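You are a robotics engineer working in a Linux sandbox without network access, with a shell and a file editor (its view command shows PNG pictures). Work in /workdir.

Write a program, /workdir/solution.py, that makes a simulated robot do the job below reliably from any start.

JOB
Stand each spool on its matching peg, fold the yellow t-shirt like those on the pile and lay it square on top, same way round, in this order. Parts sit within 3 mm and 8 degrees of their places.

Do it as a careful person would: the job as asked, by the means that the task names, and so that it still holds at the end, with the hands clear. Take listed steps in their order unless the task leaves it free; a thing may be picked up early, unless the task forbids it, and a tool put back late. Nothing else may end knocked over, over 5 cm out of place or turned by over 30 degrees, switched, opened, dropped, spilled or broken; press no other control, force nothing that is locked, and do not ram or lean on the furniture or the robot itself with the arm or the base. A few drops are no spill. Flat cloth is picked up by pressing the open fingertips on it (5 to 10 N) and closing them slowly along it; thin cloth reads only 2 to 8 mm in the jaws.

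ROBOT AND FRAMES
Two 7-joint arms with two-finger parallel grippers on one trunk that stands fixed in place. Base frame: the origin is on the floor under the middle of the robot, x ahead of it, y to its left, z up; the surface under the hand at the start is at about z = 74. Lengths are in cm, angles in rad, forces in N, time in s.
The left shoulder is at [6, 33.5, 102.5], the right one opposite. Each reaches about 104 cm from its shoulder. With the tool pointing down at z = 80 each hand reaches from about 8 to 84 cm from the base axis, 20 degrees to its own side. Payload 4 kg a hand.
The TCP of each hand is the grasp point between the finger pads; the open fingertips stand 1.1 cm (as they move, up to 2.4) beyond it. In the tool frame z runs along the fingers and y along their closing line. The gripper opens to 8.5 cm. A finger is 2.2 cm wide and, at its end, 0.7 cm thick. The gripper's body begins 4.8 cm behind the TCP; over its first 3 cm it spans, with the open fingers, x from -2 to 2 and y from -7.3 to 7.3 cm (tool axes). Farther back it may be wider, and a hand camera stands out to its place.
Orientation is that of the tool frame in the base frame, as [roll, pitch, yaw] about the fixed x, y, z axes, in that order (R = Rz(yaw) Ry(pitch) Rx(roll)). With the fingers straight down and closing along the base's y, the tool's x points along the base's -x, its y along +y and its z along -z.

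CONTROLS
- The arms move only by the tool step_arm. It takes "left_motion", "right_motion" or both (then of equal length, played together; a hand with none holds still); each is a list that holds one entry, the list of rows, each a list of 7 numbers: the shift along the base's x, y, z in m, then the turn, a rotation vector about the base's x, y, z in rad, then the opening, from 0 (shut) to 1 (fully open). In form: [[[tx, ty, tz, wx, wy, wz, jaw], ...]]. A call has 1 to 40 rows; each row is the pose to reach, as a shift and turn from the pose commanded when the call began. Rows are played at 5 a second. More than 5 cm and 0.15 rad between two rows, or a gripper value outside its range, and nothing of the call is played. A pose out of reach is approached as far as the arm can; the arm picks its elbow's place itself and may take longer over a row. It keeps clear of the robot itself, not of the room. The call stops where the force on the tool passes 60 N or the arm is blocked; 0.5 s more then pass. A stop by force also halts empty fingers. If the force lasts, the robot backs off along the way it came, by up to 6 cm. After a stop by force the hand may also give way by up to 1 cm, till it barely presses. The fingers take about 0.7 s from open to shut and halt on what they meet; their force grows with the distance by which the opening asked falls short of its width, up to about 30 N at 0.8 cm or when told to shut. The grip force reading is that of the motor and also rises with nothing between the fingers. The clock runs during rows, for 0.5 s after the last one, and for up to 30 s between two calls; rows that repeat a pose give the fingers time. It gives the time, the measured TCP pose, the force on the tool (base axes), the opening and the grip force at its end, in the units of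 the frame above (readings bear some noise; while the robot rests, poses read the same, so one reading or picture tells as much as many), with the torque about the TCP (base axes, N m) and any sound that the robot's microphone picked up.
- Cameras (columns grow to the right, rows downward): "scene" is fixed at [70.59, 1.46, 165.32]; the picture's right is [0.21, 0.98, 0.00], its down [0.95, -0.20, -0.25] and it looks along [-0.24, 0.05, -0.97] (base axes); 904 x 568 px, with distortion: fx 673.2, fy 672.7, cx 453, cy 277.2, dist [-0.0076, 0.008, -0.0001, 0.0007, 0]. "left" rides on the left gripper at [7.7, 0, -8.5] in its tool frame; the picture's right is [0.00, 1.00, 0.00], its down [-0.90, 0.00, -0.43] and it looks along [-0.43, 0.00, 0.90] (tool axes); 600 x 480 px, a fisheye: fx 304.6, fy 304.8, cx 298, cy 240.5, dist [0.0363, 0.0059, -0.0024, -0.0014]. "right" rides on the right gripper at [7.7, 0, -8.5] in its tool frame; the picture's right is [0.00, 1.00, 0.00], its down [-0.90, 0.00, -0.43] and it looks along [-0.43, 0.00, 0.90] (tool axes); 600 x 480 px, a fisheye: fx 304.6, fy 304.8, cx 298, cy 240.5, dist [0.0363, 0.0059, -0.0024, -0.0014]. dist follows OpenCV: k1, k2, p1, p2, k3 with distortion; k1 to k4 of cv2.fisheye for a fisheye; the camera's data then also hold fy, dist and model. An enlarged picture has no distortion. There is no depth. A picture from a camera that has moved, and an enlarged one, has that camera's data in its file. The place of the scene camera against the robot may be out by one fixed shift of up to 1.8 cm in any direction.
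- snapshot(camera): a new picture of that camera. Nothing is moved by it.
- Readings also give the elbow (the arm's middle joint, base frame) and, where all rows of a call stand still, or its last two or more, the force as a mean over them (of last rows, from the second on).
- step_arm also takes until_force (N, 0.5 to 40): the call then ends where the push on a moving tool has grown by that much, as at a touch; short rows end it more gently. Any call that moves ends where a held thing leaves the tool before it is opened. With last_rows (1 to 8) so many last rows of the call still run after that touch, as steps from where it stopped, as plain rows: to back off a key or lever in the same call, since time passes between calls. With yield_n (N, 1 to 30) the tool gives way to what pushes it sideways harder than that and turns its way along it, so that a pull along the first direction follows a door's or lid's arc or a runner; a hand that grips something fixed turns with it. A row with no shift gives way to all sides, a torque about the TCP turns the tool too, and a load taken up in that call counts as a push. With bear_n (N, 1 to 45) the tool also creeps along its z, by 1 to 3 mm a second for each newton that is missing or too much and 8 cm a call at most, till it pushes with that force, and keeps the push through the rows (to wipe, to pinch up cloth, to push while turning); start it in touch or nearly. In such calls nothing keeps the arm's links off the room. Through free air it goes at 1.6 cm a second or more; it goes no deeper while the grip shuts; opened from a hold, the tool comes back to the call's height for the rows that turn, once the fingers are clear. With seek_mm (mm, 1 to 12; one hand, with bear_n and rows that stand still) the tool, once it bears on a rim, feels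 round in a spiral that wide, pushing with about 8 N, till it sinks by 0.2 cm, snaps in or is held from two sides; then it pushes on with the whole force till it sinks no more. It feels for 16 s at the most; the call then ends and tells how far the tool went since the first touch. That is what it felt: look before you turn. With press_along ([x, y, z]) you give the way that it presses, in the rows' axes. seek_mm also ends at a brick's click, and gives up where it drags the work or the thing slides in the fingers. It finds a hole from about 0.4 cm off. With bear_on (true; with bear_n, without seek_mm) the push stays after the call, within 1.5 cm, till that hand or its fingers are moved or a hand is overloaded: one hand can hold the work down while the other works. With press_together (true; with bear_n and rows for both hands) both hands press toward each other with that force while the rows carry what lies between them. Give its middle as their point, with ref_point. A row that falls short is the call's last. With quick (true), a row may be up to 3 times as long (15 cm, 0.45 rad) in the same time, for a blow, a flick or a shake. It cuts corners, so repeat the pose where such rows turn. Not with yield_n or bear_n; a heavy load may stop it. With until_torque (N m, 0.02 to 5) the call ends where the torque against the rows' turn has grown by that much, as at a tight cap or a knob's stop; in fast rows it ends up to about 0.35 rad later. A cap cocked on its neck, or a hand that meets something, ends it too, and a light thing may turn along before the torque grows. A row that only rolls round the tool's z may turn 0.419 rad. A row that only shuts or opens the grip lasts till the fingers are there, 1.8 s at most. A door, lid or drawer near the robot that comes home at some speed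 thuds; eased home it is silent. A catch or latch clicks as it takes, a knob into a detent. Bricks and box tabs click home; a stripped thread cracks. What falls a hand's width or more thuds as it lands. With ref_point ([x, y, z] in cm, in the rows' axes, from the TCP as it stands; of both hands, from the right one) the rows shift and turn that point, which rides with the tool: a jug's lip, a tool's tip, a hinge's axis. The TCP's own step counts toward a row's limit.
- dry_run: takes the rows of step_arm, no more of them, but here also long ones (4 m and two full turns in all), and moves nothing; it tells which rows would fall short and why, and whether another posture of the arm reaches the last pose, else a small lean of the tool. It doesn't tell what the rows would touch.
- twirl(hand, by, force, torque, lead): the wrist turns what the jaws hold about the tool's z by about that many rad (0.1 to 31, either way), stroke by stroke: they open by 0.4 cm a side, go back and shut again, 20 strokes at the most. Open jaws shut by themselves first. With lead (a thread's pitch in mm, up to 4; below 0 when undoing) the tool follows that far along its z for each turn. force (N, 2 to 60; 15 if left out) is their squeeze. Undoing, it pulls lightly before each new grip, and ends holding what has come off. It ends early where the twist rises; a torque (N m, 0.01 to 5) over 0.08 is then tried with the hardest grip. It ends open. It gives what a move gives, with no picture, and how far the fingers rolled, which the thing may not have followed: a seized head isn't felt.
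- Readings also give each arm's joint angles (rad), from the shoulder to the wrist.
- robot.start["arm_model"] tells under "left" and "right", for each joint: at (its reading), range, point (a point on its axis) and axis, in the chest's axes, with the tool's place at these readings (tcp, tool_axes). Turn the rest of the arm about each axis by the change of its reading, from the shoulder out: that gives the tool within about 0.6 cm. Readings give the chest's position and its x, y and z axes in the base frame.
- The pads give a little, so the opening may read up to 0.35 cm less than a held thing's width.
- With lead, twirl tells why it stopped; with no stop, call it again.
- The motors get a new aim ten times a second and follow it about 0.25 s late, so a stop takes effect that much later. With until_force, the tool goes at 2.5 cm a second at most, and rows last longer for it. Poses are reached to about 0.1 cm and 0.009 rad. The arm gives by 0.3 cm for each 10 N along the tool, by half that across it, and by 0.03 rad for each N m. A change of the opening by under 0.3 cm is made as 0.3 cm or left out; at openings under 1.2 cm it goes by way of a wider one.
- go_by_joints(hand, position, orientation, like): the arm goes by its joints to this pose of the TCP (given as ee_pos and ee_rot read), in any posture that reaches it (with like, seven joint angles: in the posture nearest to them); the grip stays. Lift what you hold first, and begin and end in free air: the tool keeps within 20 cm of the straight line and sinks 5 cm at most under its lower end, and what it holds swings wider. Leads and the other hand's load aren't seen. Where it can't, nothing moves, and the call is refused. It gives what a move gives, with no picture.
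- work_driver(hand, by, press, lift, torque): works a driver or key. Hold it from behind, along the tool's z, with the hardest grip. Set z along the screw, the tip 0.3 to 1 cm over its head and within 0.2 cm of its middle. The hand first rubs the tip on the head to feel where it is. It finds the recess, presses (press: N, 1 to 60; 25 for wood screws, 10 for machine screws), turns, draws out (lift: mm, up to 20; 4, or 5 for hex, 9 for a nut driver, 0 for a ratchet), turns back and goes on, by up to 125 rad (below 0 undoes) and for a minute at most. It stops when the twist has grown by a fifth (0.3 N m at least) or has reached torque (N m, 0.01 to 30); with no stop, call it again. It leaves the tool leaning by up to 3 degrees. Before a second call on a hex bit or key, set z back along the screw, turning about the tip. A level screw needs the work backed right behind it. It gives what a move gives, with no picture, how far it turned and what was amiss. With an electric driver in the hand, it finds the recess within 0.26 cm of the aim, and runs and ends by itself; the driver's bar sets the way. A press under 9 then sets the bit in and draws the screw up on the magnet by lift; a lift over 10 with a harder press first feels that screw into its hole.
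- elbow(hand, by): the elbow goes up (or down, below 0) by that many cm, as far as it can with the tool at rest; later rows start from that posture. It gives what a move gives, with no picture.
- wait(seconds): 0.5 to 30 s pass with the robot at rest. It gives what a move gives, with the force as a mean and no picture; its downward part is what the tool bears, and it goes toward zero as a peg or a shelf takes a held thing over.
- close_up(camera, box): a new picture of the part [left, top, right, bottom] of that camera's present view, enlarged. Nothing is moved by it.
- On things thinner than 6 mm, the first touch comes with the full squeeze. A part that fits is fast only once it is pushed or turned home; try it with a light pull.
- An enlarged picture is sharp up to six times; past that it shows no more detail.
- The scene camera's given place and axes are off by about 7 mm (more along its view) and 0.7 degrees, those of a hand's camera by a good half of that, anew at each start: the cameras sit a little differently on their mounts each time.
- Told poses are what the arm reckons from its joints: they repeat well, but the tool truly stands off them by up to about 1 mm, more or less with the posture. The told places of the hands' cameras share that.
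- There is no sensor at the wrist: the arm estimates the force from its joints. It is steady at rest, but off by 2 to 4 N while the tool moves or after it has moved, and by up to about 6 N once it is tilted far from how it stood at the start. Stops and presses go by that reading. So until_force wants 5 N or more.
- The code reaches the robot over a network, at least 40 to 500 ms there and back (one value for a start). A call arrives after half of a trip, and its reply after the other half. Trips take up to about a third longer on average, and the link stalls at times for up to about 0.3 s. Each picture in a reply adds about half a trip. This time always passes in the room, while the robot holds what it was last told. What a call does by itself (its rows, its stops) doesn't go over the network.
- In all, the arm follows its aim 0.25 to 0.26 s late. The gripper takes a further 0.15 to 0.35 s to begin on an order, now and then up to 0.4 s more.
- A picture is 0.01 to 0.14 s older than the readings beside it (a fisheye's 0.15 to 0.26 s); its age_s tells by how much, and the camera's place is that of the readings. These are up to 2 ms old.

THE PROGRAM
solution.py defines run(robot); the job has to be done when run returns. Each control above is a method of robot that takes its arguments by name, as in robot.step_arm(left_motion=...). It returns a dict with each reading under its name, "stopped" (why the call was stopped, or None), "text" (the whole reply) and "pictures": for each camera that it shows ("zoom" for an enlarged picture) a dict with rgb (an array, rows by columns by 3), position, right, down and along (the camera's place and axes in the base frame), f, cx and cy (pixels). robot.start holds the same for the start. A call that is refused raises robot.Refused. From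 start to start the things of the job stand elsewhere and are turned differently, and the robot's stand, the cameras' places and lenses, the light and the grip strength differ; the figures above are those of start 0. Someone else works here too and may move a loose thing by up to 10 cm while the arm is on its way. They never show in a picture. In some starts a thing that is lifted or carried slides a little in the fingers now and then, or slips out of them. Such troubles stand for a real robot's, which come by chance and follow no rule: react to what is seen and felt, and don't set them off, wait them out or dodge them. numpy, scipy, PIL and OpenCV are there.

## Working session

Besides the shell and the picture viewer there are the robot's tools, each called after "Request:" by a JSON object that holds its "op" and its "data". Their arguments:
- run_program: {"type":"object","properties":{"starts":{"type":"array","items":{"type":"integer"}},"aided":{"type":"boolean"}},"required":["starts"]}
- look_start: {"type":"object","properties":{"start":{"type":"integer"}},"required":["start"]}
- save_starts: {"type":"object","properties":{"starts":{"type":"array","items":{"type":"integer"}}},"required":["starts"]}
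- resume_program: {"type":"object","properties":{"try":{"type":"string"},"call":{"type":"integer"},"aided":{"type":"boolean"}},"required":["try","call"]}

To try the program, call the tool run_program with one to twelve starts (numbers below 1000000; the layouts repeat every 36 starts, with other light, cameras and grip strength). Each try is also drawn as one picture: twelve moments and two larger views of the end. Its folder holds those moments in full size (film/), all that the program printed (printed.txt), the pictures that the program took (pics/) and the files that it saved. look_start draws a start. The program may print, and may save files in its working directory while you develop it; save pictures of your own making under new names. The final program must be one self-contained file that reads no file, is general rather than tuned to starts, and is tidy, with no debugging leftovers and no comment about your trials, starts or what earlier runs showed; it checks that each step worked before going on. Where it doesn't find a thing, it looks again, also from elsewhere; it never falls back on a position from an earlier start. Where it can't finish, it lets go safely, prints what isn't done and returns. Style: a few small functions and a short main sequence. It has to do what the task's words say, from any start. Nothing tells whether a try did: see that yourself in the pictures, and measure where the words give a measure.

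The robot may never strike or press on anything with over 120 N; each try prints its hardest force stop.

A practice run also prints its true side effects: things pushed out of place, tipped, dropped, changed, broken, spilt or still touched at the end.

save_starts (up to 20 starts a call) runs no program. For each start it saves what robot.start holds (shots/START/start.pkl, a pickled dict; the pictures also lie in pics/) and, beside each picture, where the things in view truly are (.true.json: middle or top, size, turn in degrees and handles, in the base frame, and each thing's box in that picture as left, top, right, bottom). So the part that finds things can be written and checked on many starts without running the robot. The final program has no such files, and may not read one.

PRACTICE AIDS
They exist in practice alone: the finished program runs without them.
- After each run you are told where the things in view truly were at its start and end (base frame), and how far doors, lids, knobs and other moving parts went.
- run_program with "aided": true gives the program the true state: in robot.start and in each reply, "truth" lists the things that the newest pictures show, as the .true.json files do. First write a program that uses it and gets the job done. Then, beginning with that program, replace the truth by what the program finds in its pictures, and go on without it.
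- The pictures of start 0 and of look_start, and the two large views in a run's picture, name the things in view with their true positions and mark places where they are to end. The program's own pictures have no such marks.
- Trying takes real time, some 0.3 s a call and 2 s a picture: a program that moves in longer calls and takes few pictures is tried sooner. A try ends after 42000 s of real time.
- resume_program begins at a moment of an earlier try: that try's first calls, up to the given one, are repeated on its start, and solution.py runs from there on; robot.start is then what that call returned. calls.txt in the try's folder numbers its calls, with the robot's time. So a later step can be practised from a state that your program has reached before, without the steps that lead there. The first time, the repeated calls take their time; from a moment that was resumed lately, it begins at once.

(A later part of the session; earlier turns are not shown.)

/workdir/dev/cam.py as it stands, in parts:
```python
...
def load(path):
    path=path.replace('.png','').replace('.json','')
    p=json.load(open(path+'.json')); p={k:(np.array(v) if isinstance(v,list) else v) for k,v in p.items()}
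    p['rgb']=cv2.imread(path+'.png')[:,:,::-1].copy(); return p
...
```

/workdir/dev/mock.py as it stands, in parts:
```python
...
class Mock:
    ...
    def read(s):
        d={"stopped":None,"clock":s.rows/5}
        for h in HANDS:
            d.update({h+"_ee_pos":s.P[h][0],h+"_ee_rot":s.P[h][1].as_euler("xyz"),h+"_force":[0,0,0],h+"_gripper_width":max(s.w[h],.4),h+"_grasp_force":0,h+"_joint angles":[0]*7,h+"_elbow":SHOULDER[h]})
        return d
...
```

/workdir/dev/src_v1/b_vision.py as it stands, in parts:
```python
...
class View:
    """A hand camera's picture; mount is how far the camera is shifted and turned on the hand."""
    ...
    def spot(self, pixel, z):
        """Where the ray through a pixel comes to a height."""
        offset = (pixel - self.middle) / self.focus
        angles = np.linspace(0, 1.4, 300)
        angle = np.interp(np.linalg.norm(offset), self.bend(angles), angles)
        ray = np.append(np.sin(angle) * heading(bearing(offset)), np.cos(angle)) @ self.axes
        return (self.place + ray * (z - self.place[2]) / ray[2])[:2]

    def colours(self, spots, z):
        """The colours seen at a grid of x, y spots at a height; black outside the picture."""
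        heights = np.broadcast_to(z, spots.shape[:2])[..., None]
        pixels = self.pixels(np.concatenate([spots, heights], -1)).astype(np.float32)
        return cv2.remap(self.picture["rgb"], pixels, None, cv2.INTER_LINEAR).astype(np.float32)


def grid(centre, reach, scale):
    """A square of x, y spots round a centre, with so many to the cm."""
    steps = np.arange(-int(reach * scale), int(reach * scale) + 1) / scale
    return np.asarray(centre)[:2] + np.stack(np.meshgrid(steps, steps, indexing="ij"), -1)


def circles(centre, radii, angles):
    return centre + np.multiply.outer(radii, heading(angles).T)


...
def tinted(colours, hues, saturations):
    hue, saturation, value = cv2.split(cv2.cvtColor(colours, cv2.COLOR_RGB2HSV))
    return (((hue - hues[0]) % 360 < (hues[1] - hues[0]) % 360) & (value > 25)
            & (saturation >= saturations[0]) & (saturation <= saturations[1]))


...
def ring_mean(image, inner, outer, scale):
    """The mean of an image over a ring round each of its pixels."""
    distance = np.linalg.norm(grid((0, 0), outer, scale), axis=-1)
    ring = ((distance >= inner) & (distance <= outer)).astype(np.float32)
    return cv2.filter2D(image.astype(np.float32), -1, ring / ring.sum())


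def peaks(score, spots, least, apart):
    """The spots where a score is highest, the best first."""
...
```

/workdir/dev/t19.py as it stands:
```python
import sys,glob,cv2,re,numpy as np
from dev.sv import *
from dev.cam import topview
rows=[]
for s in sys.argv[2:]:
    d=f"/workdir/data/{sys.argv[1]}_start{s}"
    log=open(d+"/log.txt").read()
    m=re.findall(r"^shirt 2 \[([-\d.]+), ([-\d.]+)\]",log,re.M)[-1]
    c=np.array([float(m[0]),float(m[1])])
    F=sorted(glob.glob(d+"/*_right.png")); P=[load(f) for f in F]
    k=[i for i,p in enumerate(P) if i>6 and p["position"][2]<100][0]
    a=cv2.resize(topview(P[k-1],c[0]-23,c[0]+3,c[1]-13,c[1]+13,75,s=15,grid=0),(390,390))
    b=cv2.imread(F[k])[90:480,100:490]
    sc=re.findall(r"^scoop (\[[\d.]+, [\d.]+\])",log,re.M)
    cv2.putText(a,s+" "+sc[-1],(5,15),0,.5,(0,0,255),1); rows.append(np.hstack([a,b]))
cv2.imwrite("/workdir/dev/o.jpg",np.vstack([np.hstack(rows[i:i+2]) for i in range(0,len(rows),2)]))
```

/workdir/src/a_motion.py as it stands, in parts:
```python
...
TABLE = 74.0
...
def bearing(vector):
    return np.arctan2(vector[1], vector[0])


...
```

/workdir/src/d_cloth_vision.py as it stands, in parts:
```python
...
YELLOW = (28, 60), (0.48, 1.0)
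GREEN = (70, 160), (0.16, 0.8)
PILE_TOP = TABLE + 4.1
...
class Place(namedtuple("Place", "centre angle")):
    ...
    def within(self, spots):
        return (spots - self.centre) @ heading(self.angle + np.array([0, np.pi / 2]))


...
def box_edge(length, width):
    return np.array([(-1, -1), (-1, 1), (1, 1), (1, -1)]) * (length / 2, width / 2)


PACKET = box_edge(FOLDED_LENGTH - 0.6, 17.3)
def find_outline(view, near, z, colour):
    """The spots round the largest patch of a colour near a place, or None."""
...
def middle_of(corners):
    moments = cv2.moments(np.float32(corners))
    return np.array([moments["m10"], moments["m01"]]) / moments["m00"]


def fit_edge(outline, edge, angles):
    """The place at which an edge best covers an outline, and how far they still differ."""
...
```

View /workdir/dev/o.jpg

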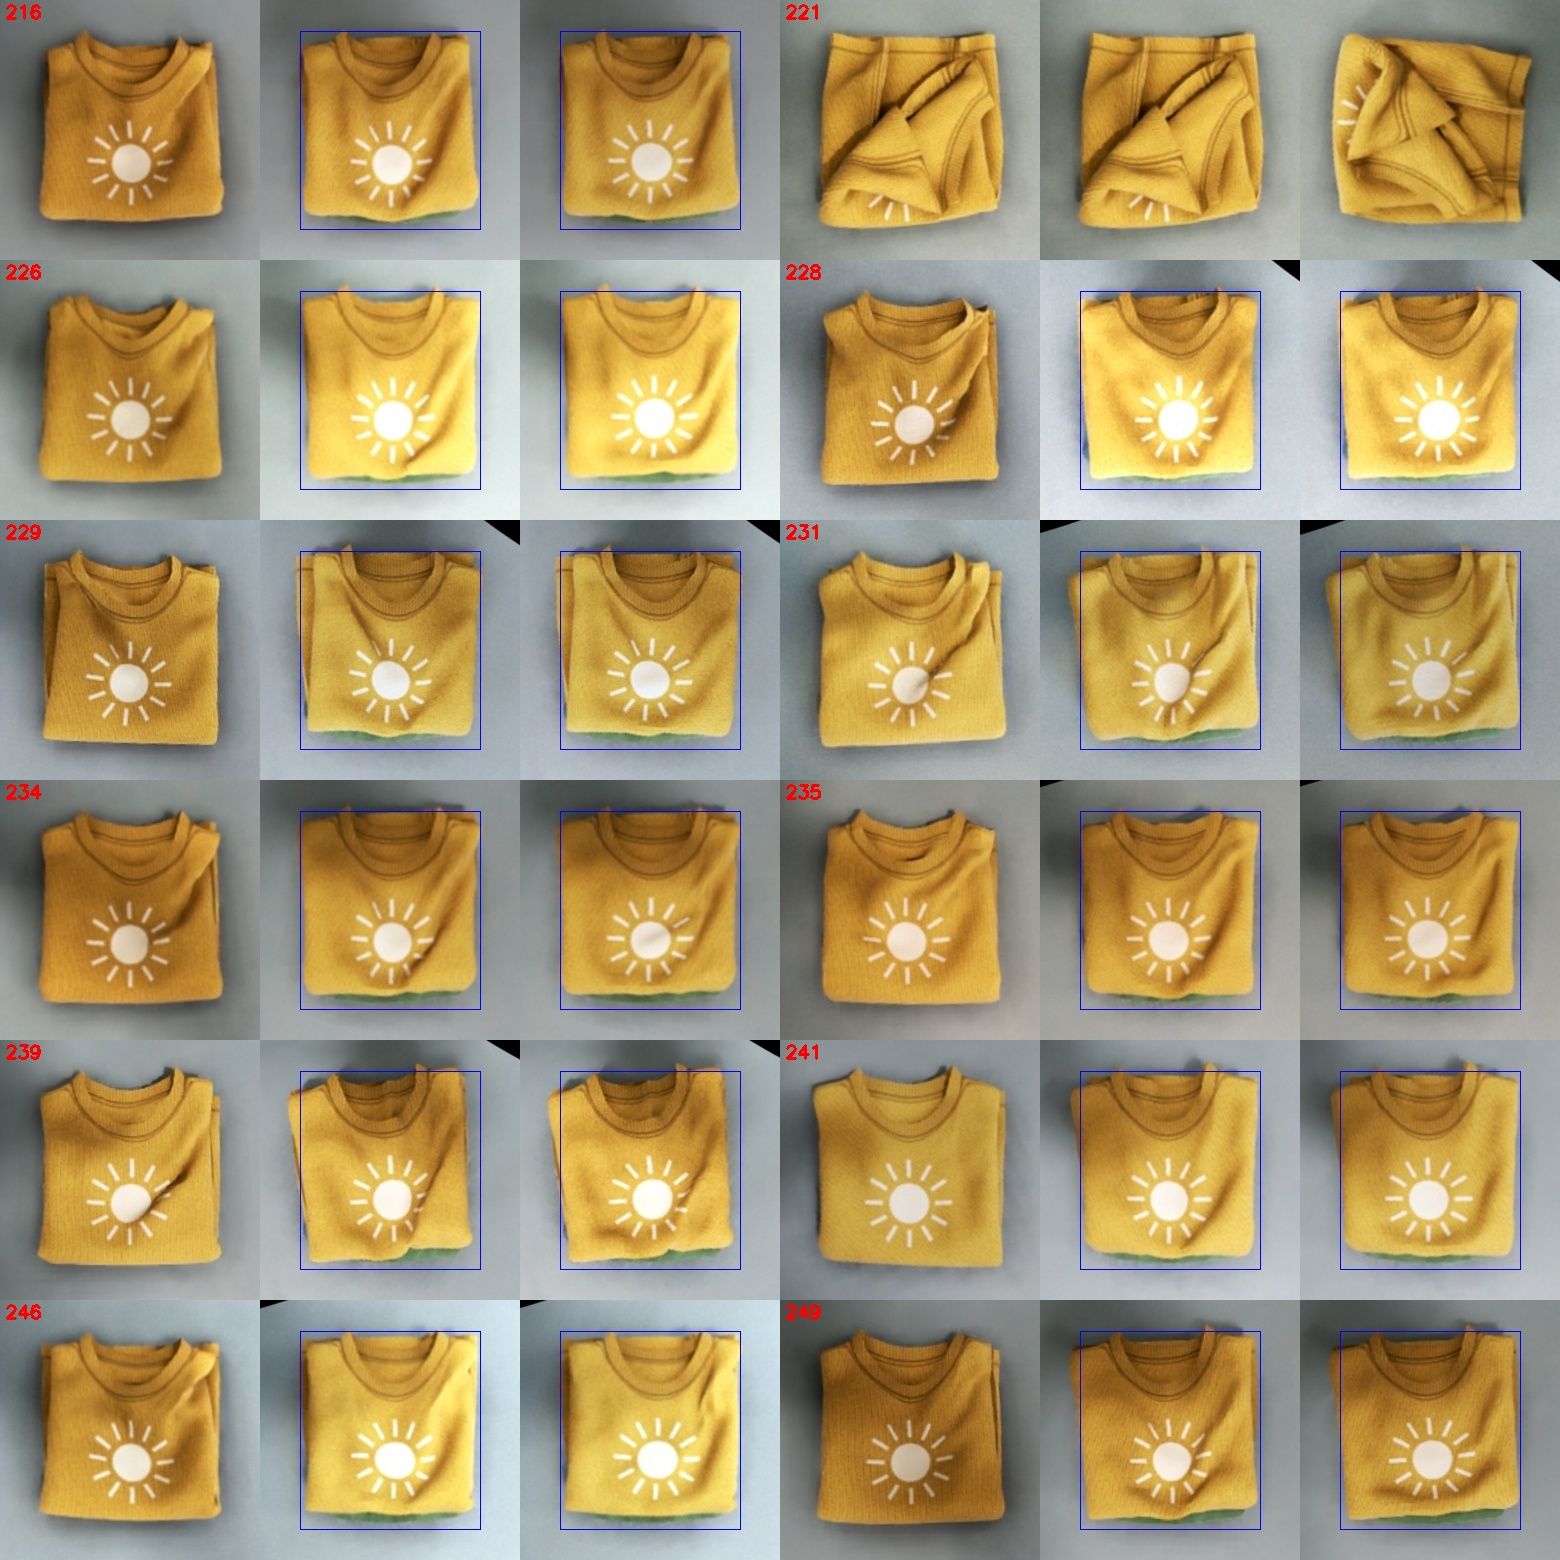

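```bash
cd /workdir; sed -n '/SPOOLS DONE/,$p' data/052_start221/log.txt | tr -d , | cut -c1-190 | tail -22; dev/py dev/t19.py 052 221 239 228 246; grep -n "" runs/052_start221/calls.txt | sed -n '140,158p' | cut -d: -f2 | tr '\n' ';'
```

```text
   TEXT 
shirt 2 [71.64 -11.42] 0.49 [11.4 7.65 1.2 10.51] extent [-19.87 -8.9] [19.32 8.84]
   T c [0.7 -0.5 0.7] top 76.4 neck [18.7 -0.8 0.2] corners [-18.9 -2.7 1.7] [-19.1 3.6 1.5] [9.9 -4.6 1.1] [10.0 4.2 1.7]
steered [71.85 -11.6] -180.0 [0.9 1.2]
shirt 2 [71.81 -11.19] -179.72 [11.2 7.67 1.2 10.59] extent [-19.87 -8.8] [19.34 8.87]
   T c [0.3 0.4 0.6] top 76.3 neck [18.1 0.2 0.2] corners [-19.2 -1.9 1.7] [-19.1 4.8 1.4] [9.7 -3.7 0.8] [9.5 5.3 1.3]
scoop [0.12 0.29] [1.3 4.0] [-0.35 -0.35] [0.5 -0.5]
SWING LOST 7 [0.0 0.29] None
hem 0.7 -4.95 [0.0 0.29]
   T c [4.4 -4.1 2.0] top 85.6 neck [-1.5 -7.9 4.0] corners [21.0 -4.3 1.7] [19.9 -11.2 1.4] [-2.7 1.0 4.1] [3.5 -5.0 4.5]
SWING LOST 3 [0.0 0.29] None
shirt 3 [65.01 -16.79] -3.61 [12.11 11.67 8.85 1.06] extent [-10.0 -9.49] [9.86 9.38]
   T c [-1.8 -0.4 1.4] top 80.1 neck [-2.2 -5.9 2.5] corners [9.3 2.3 1.7] [9.2 -4.9 1.1] [-1.7 3.7 3.4] [0.2 -2.3 0.5]
folded [64.66 -16.77] -3.82 misfit 1.44 print [-5.81 0.32] extent [-9.64 -9.2] [9.64 9.07]
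   T c [-1.4 -0.4 1.4] top 80.1 neck [-1.9 -5.9 2.5] corners [9.6 2.3 1.7] [9.6 -4.9 1.1] [-1.4 3.7 3.4] [0.6 -2.3 0.5]
folded [67.91 -60.4] 4.29 misfit 1.26 print [-3.27 -0.36] extent [-9.37 -8.61] [9.44 8.7]
   T c [-1.5 43.5 1.4] top 80.1 neck [-2.7 38.2 2.5] corners [9.9 44.7 1.7] [8.8 37.5 1.1] [-0.9 47.6 3.4] [0.3 41.4 0.5]
slid 0.62 2.6
folded [67.79 -60.4] 4.07 misfit 1.23 print [-3.21 -0.19] extent [-9.33 -8.56] [9.43 8.61]
   T c [26.3 -0.2 1.3] top 79.0 neck [25.9 -5.6 2.2] corners [37.4 3.1 1.7] [37.6 -4.5 1.1] [26.5 3.6 1.7] [28.3 -2.2 0.5]
folded [95.88 -57.94] 99.35 misfit 1.55 print [-3.06 1.41] extent [-9.18 -9.94] [9.46 9.61]
   T c [-0.4 2.0 1.3] top 79.0 neck [-5.9 2.9 2.2] corners [1.7 -9.4 1.7] [-5.8 -8.9 1.1] [3.3 1.4 1.7] [-2.7 0.1 0.5]
140 294.3 s step_arm;141 296.9 s step_arm;142 302.3 s step_arm;143 303.1 s step_arm;144 303.2 s snapshot;145 306.0 s step_arm;146 306.8 s step_arm;147 308.2 s step_arm;148 310.7 s step_arm;149 312.4 s step_arm;150 314.0 s step_arm;151 317.4 s step_arm;152 321.6 s step_arm;153 321.7 s snapshot;154 323.7 s step_arm;155 323.8 s snapshot;156 327.5 s step_arm;157 327.6 s snapshot;158 331.4 s step_arm;
```

View /workdir/dev/o.jpg

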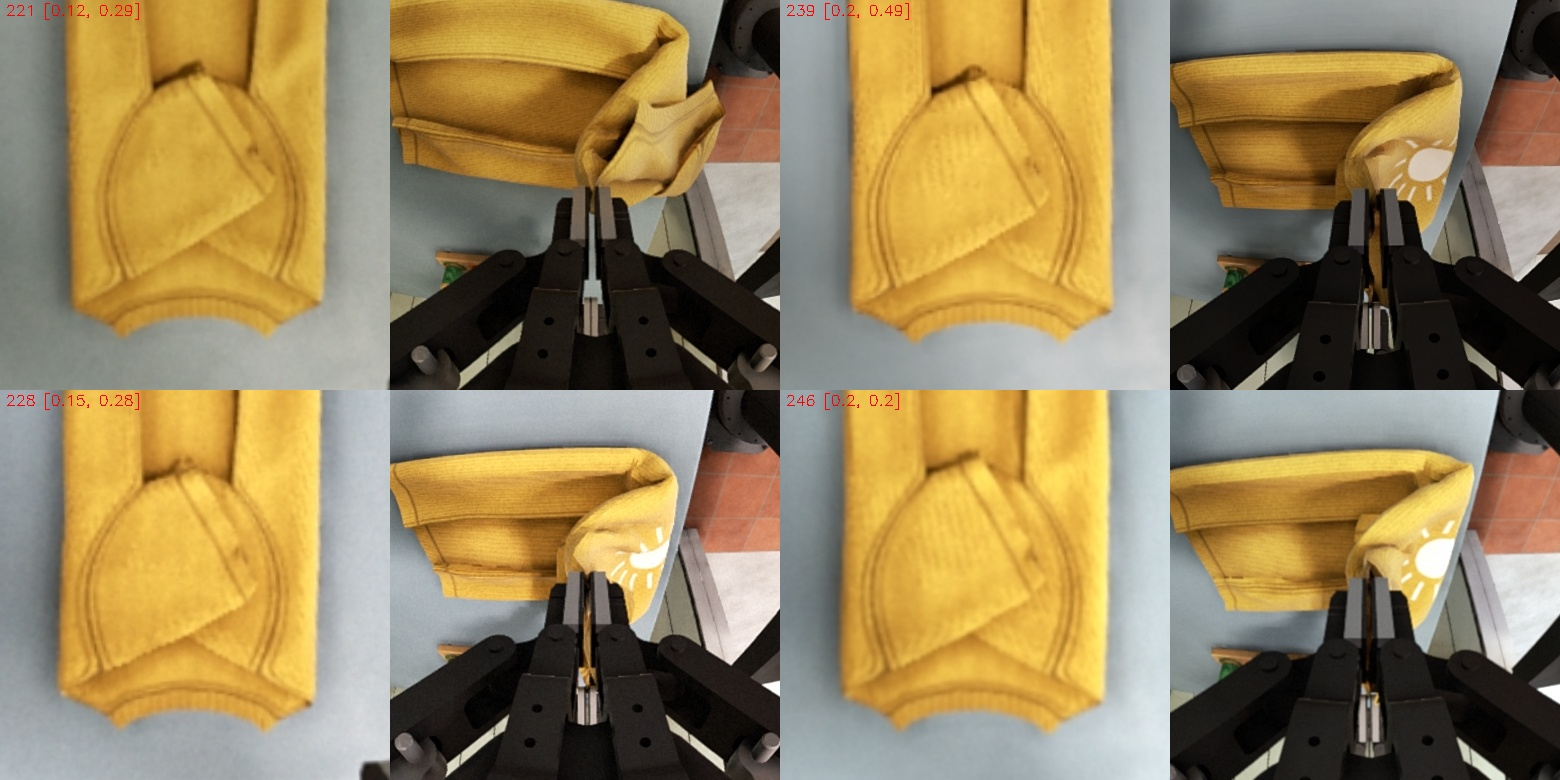

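```bash
cd /workdir; cat > dev/t20.py <<'E'
import glob,re,sys,numpy as np
R=[]
for d in sorted(sum([glob.glob(f"/workdir/data/{r}_*") for r in sys.argv[1:]],[])):
    L=open(d+"/log.txt").read().split("\n")
    k=[i for i,l in enumerate(L) if re.match(r"scoop \[[\d.]+, ",l)]
    if not k: continue
    k=k[0]; n=lambda l:[float(v) for v in re.findall(r"-?\d+\.?\d*",l)]
    t=n(L[k-1]); s=n(L[k]); e=n(L[k-2]); h=[n(l) for l in L[k:k+3] if l.startswith("hem")]
    print(d[-12:],"c",t[0:2],"neck",t[4:6],"ext",e[-4:],"bite",s[:2],"push",s[2:4],"hem",h[0][:2] if h else None)
E
dev/py dev/t20.py 041 052 | tr -d ,
```

```text
041_start180 c [0.4 0.3] neck [18.2 0.5] ext [-19.93 -8.55 19.27 8.45] bite [0.19 0.26] push [4.4 5.4] hem [-0.6 -0.2]
041_start182 c [0.7 0.3] neck [18.5 0.6] ext [-19.86 -8.8 19.35 8.54] bite [0.19 0.24] push [2.0 3.6] hem [-0.1 0.65]
041_start185 c [0.8 -0.0] neck [18.5 0.8] ext [-20.04 -8.81 19.53 8.82] bite [0.23 0.23] push [2.6 0.0] hem [0.1 0.5]
041_start187 c [0.5 -0.0] neck [18.3 0.5] ext [-20.05 -8.76 19.3 8.6] bite [0.2 0.29] push [2.7 1.2] hem [0.2 0.0]
041_start192 c [0.7 0.4] neck [18.7 0.4] ext [-20.16 -8.77 19.63 8.83] bite [0.16 0.36] push [-0.2 3.7] hem [-0.8 -1.85]
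041_start195 c [0.8 0.3] neck [18.7 0.3] ext [-20.03 -8.96 19.44 9.01] bite [0.16 0.24] push [1.6 3.3] hem [-0.5 -1.15]
041_start198 c [0.7 0.1] neck [18.7 0.5] ext [-20.03 -8.93 19.52 8.84] bite [0.24 0.36] push [3.2 3.5] hem [-0.5 -1.0]
041_start199 c [0.7 -0.1] neck [18.5 0.7] ext [-20.17 -8.73 19.43 8.66] bite [0.21 0.32] push [-0.7 1.9] hem [-0.4 -0.8]
041_start203 c [0.9 -0.0] neck [18.7 0.7] ext [-20.21 -8.79 19.61 8.98] bite [0.2 0.32] push [1.6 0.9] hem [-0.3 -0.15]
041_start205 c [0.7 0.2] neck [18.5 0.6] ext [-20.02 -8.68 19.43 8.87] bite [0.2 0.2] push [1.1 2.3] hem [-0.2 0.35]
041_start212 c [0.8 -0.1] neck [18.7 0.5] ext [-20.02 -8.79 19.49 8.7] bite [0.2 0.29] push [1.4 -0.8] hem [-0.3 0.4]
041_start213 c [0.5 0.2] neck [18.4 0.5] ext [-19.94 -8.76 19.39 8.65] bite [0.2 0.29] push [3.0 2.3] hem [-0.1 0.75]
052_start216 c [0.4 0.0] neck [18.2 0.2] ext [-19.73 -8.87 19.32 8.79] bite [0.2 0.16] push [1.6 2.8] hem [-0.4 0.6]
052_start221 c [0.3 0.4] neck [18.1 0.2] ext [-19.87 -8.8 19.34 8.87] bite [0.12 0.29] push [1.3 4.0] hem [0.7 -4.95]
052_start226 c [0.5 0.2] neck [18.4 -0.0] ext [-19.89 -8.89 19.29 8.95] bite [0.2 0.32] push [1.5 4.0] hem [-0.2 0.15]
052_start228 c [0.6 -0.0] neck [18.4 0.3] ext [-20.09 -8.79 19.54 8.67] bite [0.15 0.28] push [2.6 2.4] hem [-0.4 0.05]
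052_start229 c [0.7 0.4] neck [18.5 -0.2] ext [-19.88 -8.75 19.4 8.7] bite [0.2 0.2] push [2.4 1.9] hem [-0.1 0.15]
052_start231 c [0.8 -0.0] neck [18.5 0.2] ext [-19.99 -8.86 19.32 8.9] bite [0.2 0.29] push [1.5 2.9] hem [-1.0 -1.15]
052_start234 c [0.6 0.2] neck [18.4 0.2] ext [-20.07 -8.98 19.49 8.83] bite [0.2 0.24] push [2.9 0.2] hem [-0.7 -0.55]
052_start235 c [0.6 0.3] neck [18.4 -0.1] ext [-19.83 -8.67 19.43 8.67] bite [0.23 0.2] push [0.6 2.7] hem [0.3 -0.95]
052_start239 c [0.7 0.1] neck [18.6 0.3] ext [-19.96 -8.86 19.48 8.78] bite [0.2 0.49] push [2.4 3.9] hem [-0.3 -0.65]
052_start241 c [0.6 0.1] neck [18.5 -0.1] ext [-19.95 -8.91 19.46 8.78] bite [0.21 0.21] push [2.4 0.0] hem [-0.6 -0.35]
052_start246 c [0.4 0.2] neck [18.2 0.1] ext [-19.94 -8.83 19.46 8.73] bite [0.2 0.2] push [2.5 1.0] hem [-0.3 1.1]
052_start249 c [0.6 -0.1] neck [18.4 0.0] ext [-20.14 -9.17 19.4 9.13] bite [0.22 0.3] push [4.5 3.9] hem [-0.3 0.3]
```

```bash
cd /workdir; cat > dev/t21.py <<'E'
import glob,re,sys
for f in sorted(glob.glob("/workdir/src/[a-y]_*.py")): exec(open(f).read())
from dev.sv import load
for d in sorted(glob.glob("/workdir/data/041_*")+glob.glob("/workdir/data/052_*")):
    log=open(d+"/log.txt").read()
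    mount=np.array(eval(re.findall(r"SPOOLS DONE.*(\[.*\])",log)[0]))/100
    F=sorted(glob.glob(d+"/*_right.png")); P=[load(f) for f in F]
    k=[i for i,p in enumerate(P) if i>6 and p["position"][2]<100][0]
    out=[]
    for p in P[k+2:]:
        if p["position"][2]<103: continue
        v=View(p,mount); near=v.spot(np.array([298,150.]),78)
        best=[]
        for name,colour,edge in (("Y",YELLOW,PACKET),("G",GREEN,box_edge(18.5,17))):
            z=PILE_TOP-.8 if name=="G" else (TABLE+2)
            o=find_outline(v,near,z,colour)
            if o is not None: best.append((np.linalg.norm(middle_of(o)-near),name,colour,edge,z,o))
        if not best: continue
        dist,name,colour,edge,z,o=min(best,key=lambda b:b[0])
        if name=="Y" and cv2.contourArea(np.float32(o))>385: z=PILE_TOP+2; o=find_outline(v,near,z,colour)
        middle=middle_of(o); spots=grid(middle,8,5); col=v.colours(spots,z)
        white=ring_mean(col[...,2],0,1.8,5)*(np.linalg.norm(spots-middle,axis=-1)<6)
        pr=peaks(white,spots,0,20)[0]
        place,misfit=fit_edge(o,edge,[bearing(middle-pr)])
        share=1-tinted(v.colours(circles(pr,np.array([.5,1,1.5]),np.arange(16)*np.pi/8),z),*colour).mean()
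        out.append("%s m%.1f p%.1f s%.2f"%(name if z<80 else "T",misfit,np.linalg.norm(place.within(pr)-(-3.3,0)),share))
    print(d[-12:]," | ".join(out))
E
dev/py dev/t21.py
```

```text
041_start180 Y m1.2 p0.5 s1.00 | G m3.2 p0.9 s1.00 | G m1.2 p0.1 s1.00 | G m1.2 p0.1 s1.00 | G m1.3 p0.3 s1.00 | Y m1.0 p0.7 s1.00 | Y m1.3 p1.3 s1.00 | Y m1.3 p1.3 s1.00
041_start182 Y m1.6 p0.4 s1.00 | G m1.2 p0.1 s1.00 | G m1.2 p0.1 s1.00 | G m1.2 p0.1 s1.00 | Y m1.5 p0.2 s1.00 | Y m1.7 p0.6 s1.00 | Y m1.7 p0.6 s1.00
041_start185 Y m1.3 p0.5 s1.00 | G m1.2 p0.4 s1.00 | G m1.2 p0.2 s1.00 | G m1.2 p0.2 s1.00 | G m1.3 p0.2 s1.00 | Y m1.2 p0.6 s1.00 | Y m2.0 p1.7 s1.00 | Y m1.9 p1.7 s1.00
041_start187 Y m1.3 p0.5 s1.00 | G m1.3 p0.1 s1.00 | G m1.3 p0.2 s1.00 | G m1.3 p0.2 s1.00 | G m1.3 p0.2 s1.00 | Y m1.4 p0.7 s1.00 | Y m1.6 p1.0 s1.00 | Y m1.6 p0.8 s1.00
041_start192 Y m2.0 p1.0 s0.79 | G m1.3 p0.4 s1.00 | G m1.2 p0.4 s1.00 | G m1.3 p0.2 s1.00 | Y m1.6 p0.5 s1.00 | Y m1.3 p0.6 s1.00 | Y m1.3 p0.7 s1.00
041_start195 Y m1.5 p0.4 s1.00 | G m1.3 p0.5 s1.00 | G m1.2 p0.3 s1.00 | G m1.2 p0.1 s1.00 | G m1.3 p0.1 s1.00 | Y m1.6 p0.5 s1.00 | Y m1.3 p1.2 s1.00 | Y m1.4 p1.2 s1.00
041_start198 Y m1.0 p0.4 s1.00 | G m1.2 p0.4 s1.00 | G m1.2 p0.3 s1.00 | G m1.2 p0.3 s1.00 | G m1.3 p0.3 s1.00 | Y m1.2 p0.7 s1.00 | G m1.2 p0.3 s1.00 | Y m1.1 p0.8 s1.00 | T m1.2 p0.4 s1.00 | T m1.2 p0.4 s1.00
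041_start199 Y m1.2 p0.4 s1.00 | G m1.2 p0.2 s1.00 | G m1.2 p0.1 s1.00 | G m1.2 p0.1 s1.00 | G m1.2 p0.1 s1.00 | Y m1.2 p0.7 s1.00 | Y m1.5 p0.3 s1.00 | Y m1.5 p0.3 s1.00
041_start203 Y m1.4 p0.3 s1.00 | G m3.8 p1.8 s1.00 | G m1.2 p0.2 s1.00 | G m1.2 p0.2 s1.00 | G m1.2 p0.2 s1.00 | Y m1.3 p0.4 s1.00 | Y m2.0 p2.3 s0.71 | Y m2.2 p2.3 s0.69
041_start205 Y m1.1 p0.1 s1.00 | G m1.2 p0.3 s1.00 | G m1.2 p0.1 s1.00 | G m1.2 p0.2 s1.00 | G m1.2 p0.2 s1.00 | Y m1.2 p0.3 s1.00 | T m1.6 p0.6 s1.00 | T m1.6 p0.6 s1.00
041_start212 Y m1.3 p0.4 s1.00 | G m1.3 p0.4 s1.00 | G m1.3 p0.2 s1.00 | G m1.2 p0.2 s1.00 | G m1.2 p0.2 s1.00 | Y m1.4 p0.4 s1.00 | Y m1.2 p0.7 s1.00 | Y m1.2 p0.7 s1.00
041_start213 Y m1.5 p0.2 s1.00 | G m1.5 p0.9 s1.00 | G m1.3 p0.2 s1.00 | G m1.2 p0.2 s1.00 | G m1.2 p0.2 s1.00 | Y m1.4 p0.3 s1.00 | Y m1.8 p0.7 s1.00 | Y m1.9 p0.8 s1.00
052_start216 Y m1.3 p0.0 s1.00 | G m1.7 p0.6 s1.00 | G m1.3 p0.2 s1.00 | G m1.2 p0.2 s1.00 | Y m1.4 p0.2 s1.00 | Y m1.1 p1.3 s1.00 | Y m1.1 p1.1 s1.00
052_start221 Y m1.4 p2.5 s0.00 | G m1.2 p0.4 s1.00 | G m1.1 p0.2 s1.00 | Y m1.5 p1.4 s0.00
052_start226 Y m1.8 p0.3 s1.00 | G m1.2 p0.1 s1.00 | G m1.3 p0.1 s1.00 | Y m1.8 p0.4 s1.00 | Y m1.6 p0.8 s1.00 | Y m1.8 p0.9 s1.00
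052_start228 Y m1.3 p0.3 s1.00 | G m1.3 p0.4 s1.00 | G m1.3 p0.2 s1.00 | Y m1.2 p0.7 s1.00 | Y m1.4 p1.3 s1.00 | Y m1.4 p1.3 s1.00
052_start229 Y m1.3 p0.3 s1.00 | G m1.7 p0.3 s1.00 | G m1.3 p0.3 s1.00 | G m1.3 p0.4 s1.00 | Y m1.2 p0.3 s1.00 | Y m1.8 p1.4 s1.00 | Y m1.7 p1.2 s1.00
052_start231 Y m1.3 p0.1 s1.00 | G m1.2 p0.4 s1.00 | G m1.2 p0.1 s1.00 | G m1.2 p0.1 s1.00 | Y m1.6 p0.1 s1.00 | Y m1.8 p1.1 s1.00 | Y m2.0 p1.1 s1.00
052_start234 Y m1.1 p0.2 s1.00 | G m1.2 p0.8 s1.00 | G m1.1 p0.1 s1.00 | G m1.2 p0.1 s1.00 | Y m1.1 p0.1 s1.00 | Y m1.7 p1.5 s1.00 | Y m1.7 p1.0 s1.00
052_start235 Y m1.4 p0.4 s1.00 | G m1.2 p0.3 s1.00 | G m1.2 p0.1 s1.00 | G m1.2 p0.1 s1.00 | Y m1.2 p0.5 s1.00 | Y m1.3 p0.7 s1.00 | Y m1.3 p0.4 s1.00
052_start239 Y m1.6 p0.3 s1.00 | G m4.4 p0.7 s1.00 | G m1.2 p0.4 s1.00 | G m1.3 p0.4 s1.00 | Y m1.3 p0.4 s1.00 | Y m1.4 p0.7 s1.00 | Y m1.3 p0.7 s1.00
052_start241 Y m1.0 p0.2 s1.00 | G m1.3 p0.3 s1.00 | G m1.3 p0.1 s1.00 | G m1.2 p0.2 s1.00 | Y m1.0 p0.1 s1.00 | Y m2.0 p1.0 s1.00 | Y m1.9 p0.8 s1.00
052_start246 Y m1.3 p0.1 s1.00 | G m1.2 p0.3 s1.00 | G m1.2 p0.1 s1.00 | Y m1.4 p0.6 s1.00 | Y m1.1 p1.1 s1.00 | Y m1.4 p1.1 s1.00
052_start249 Y m1.3 p0.1 s1.00 | G m1.6 p1.0 s1.00 | G m1.1 p0.2 s1.00 | G m1.1 p0.2 s1.00 | Y m1.2 p0.3 s1.00 | G m1.1 p0.2 s1.00 | Y m1.2 p0.2 s1.00 | Y m1.8 p0.7 s1.00 | Y m1.8 p0.8 s1.00
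```

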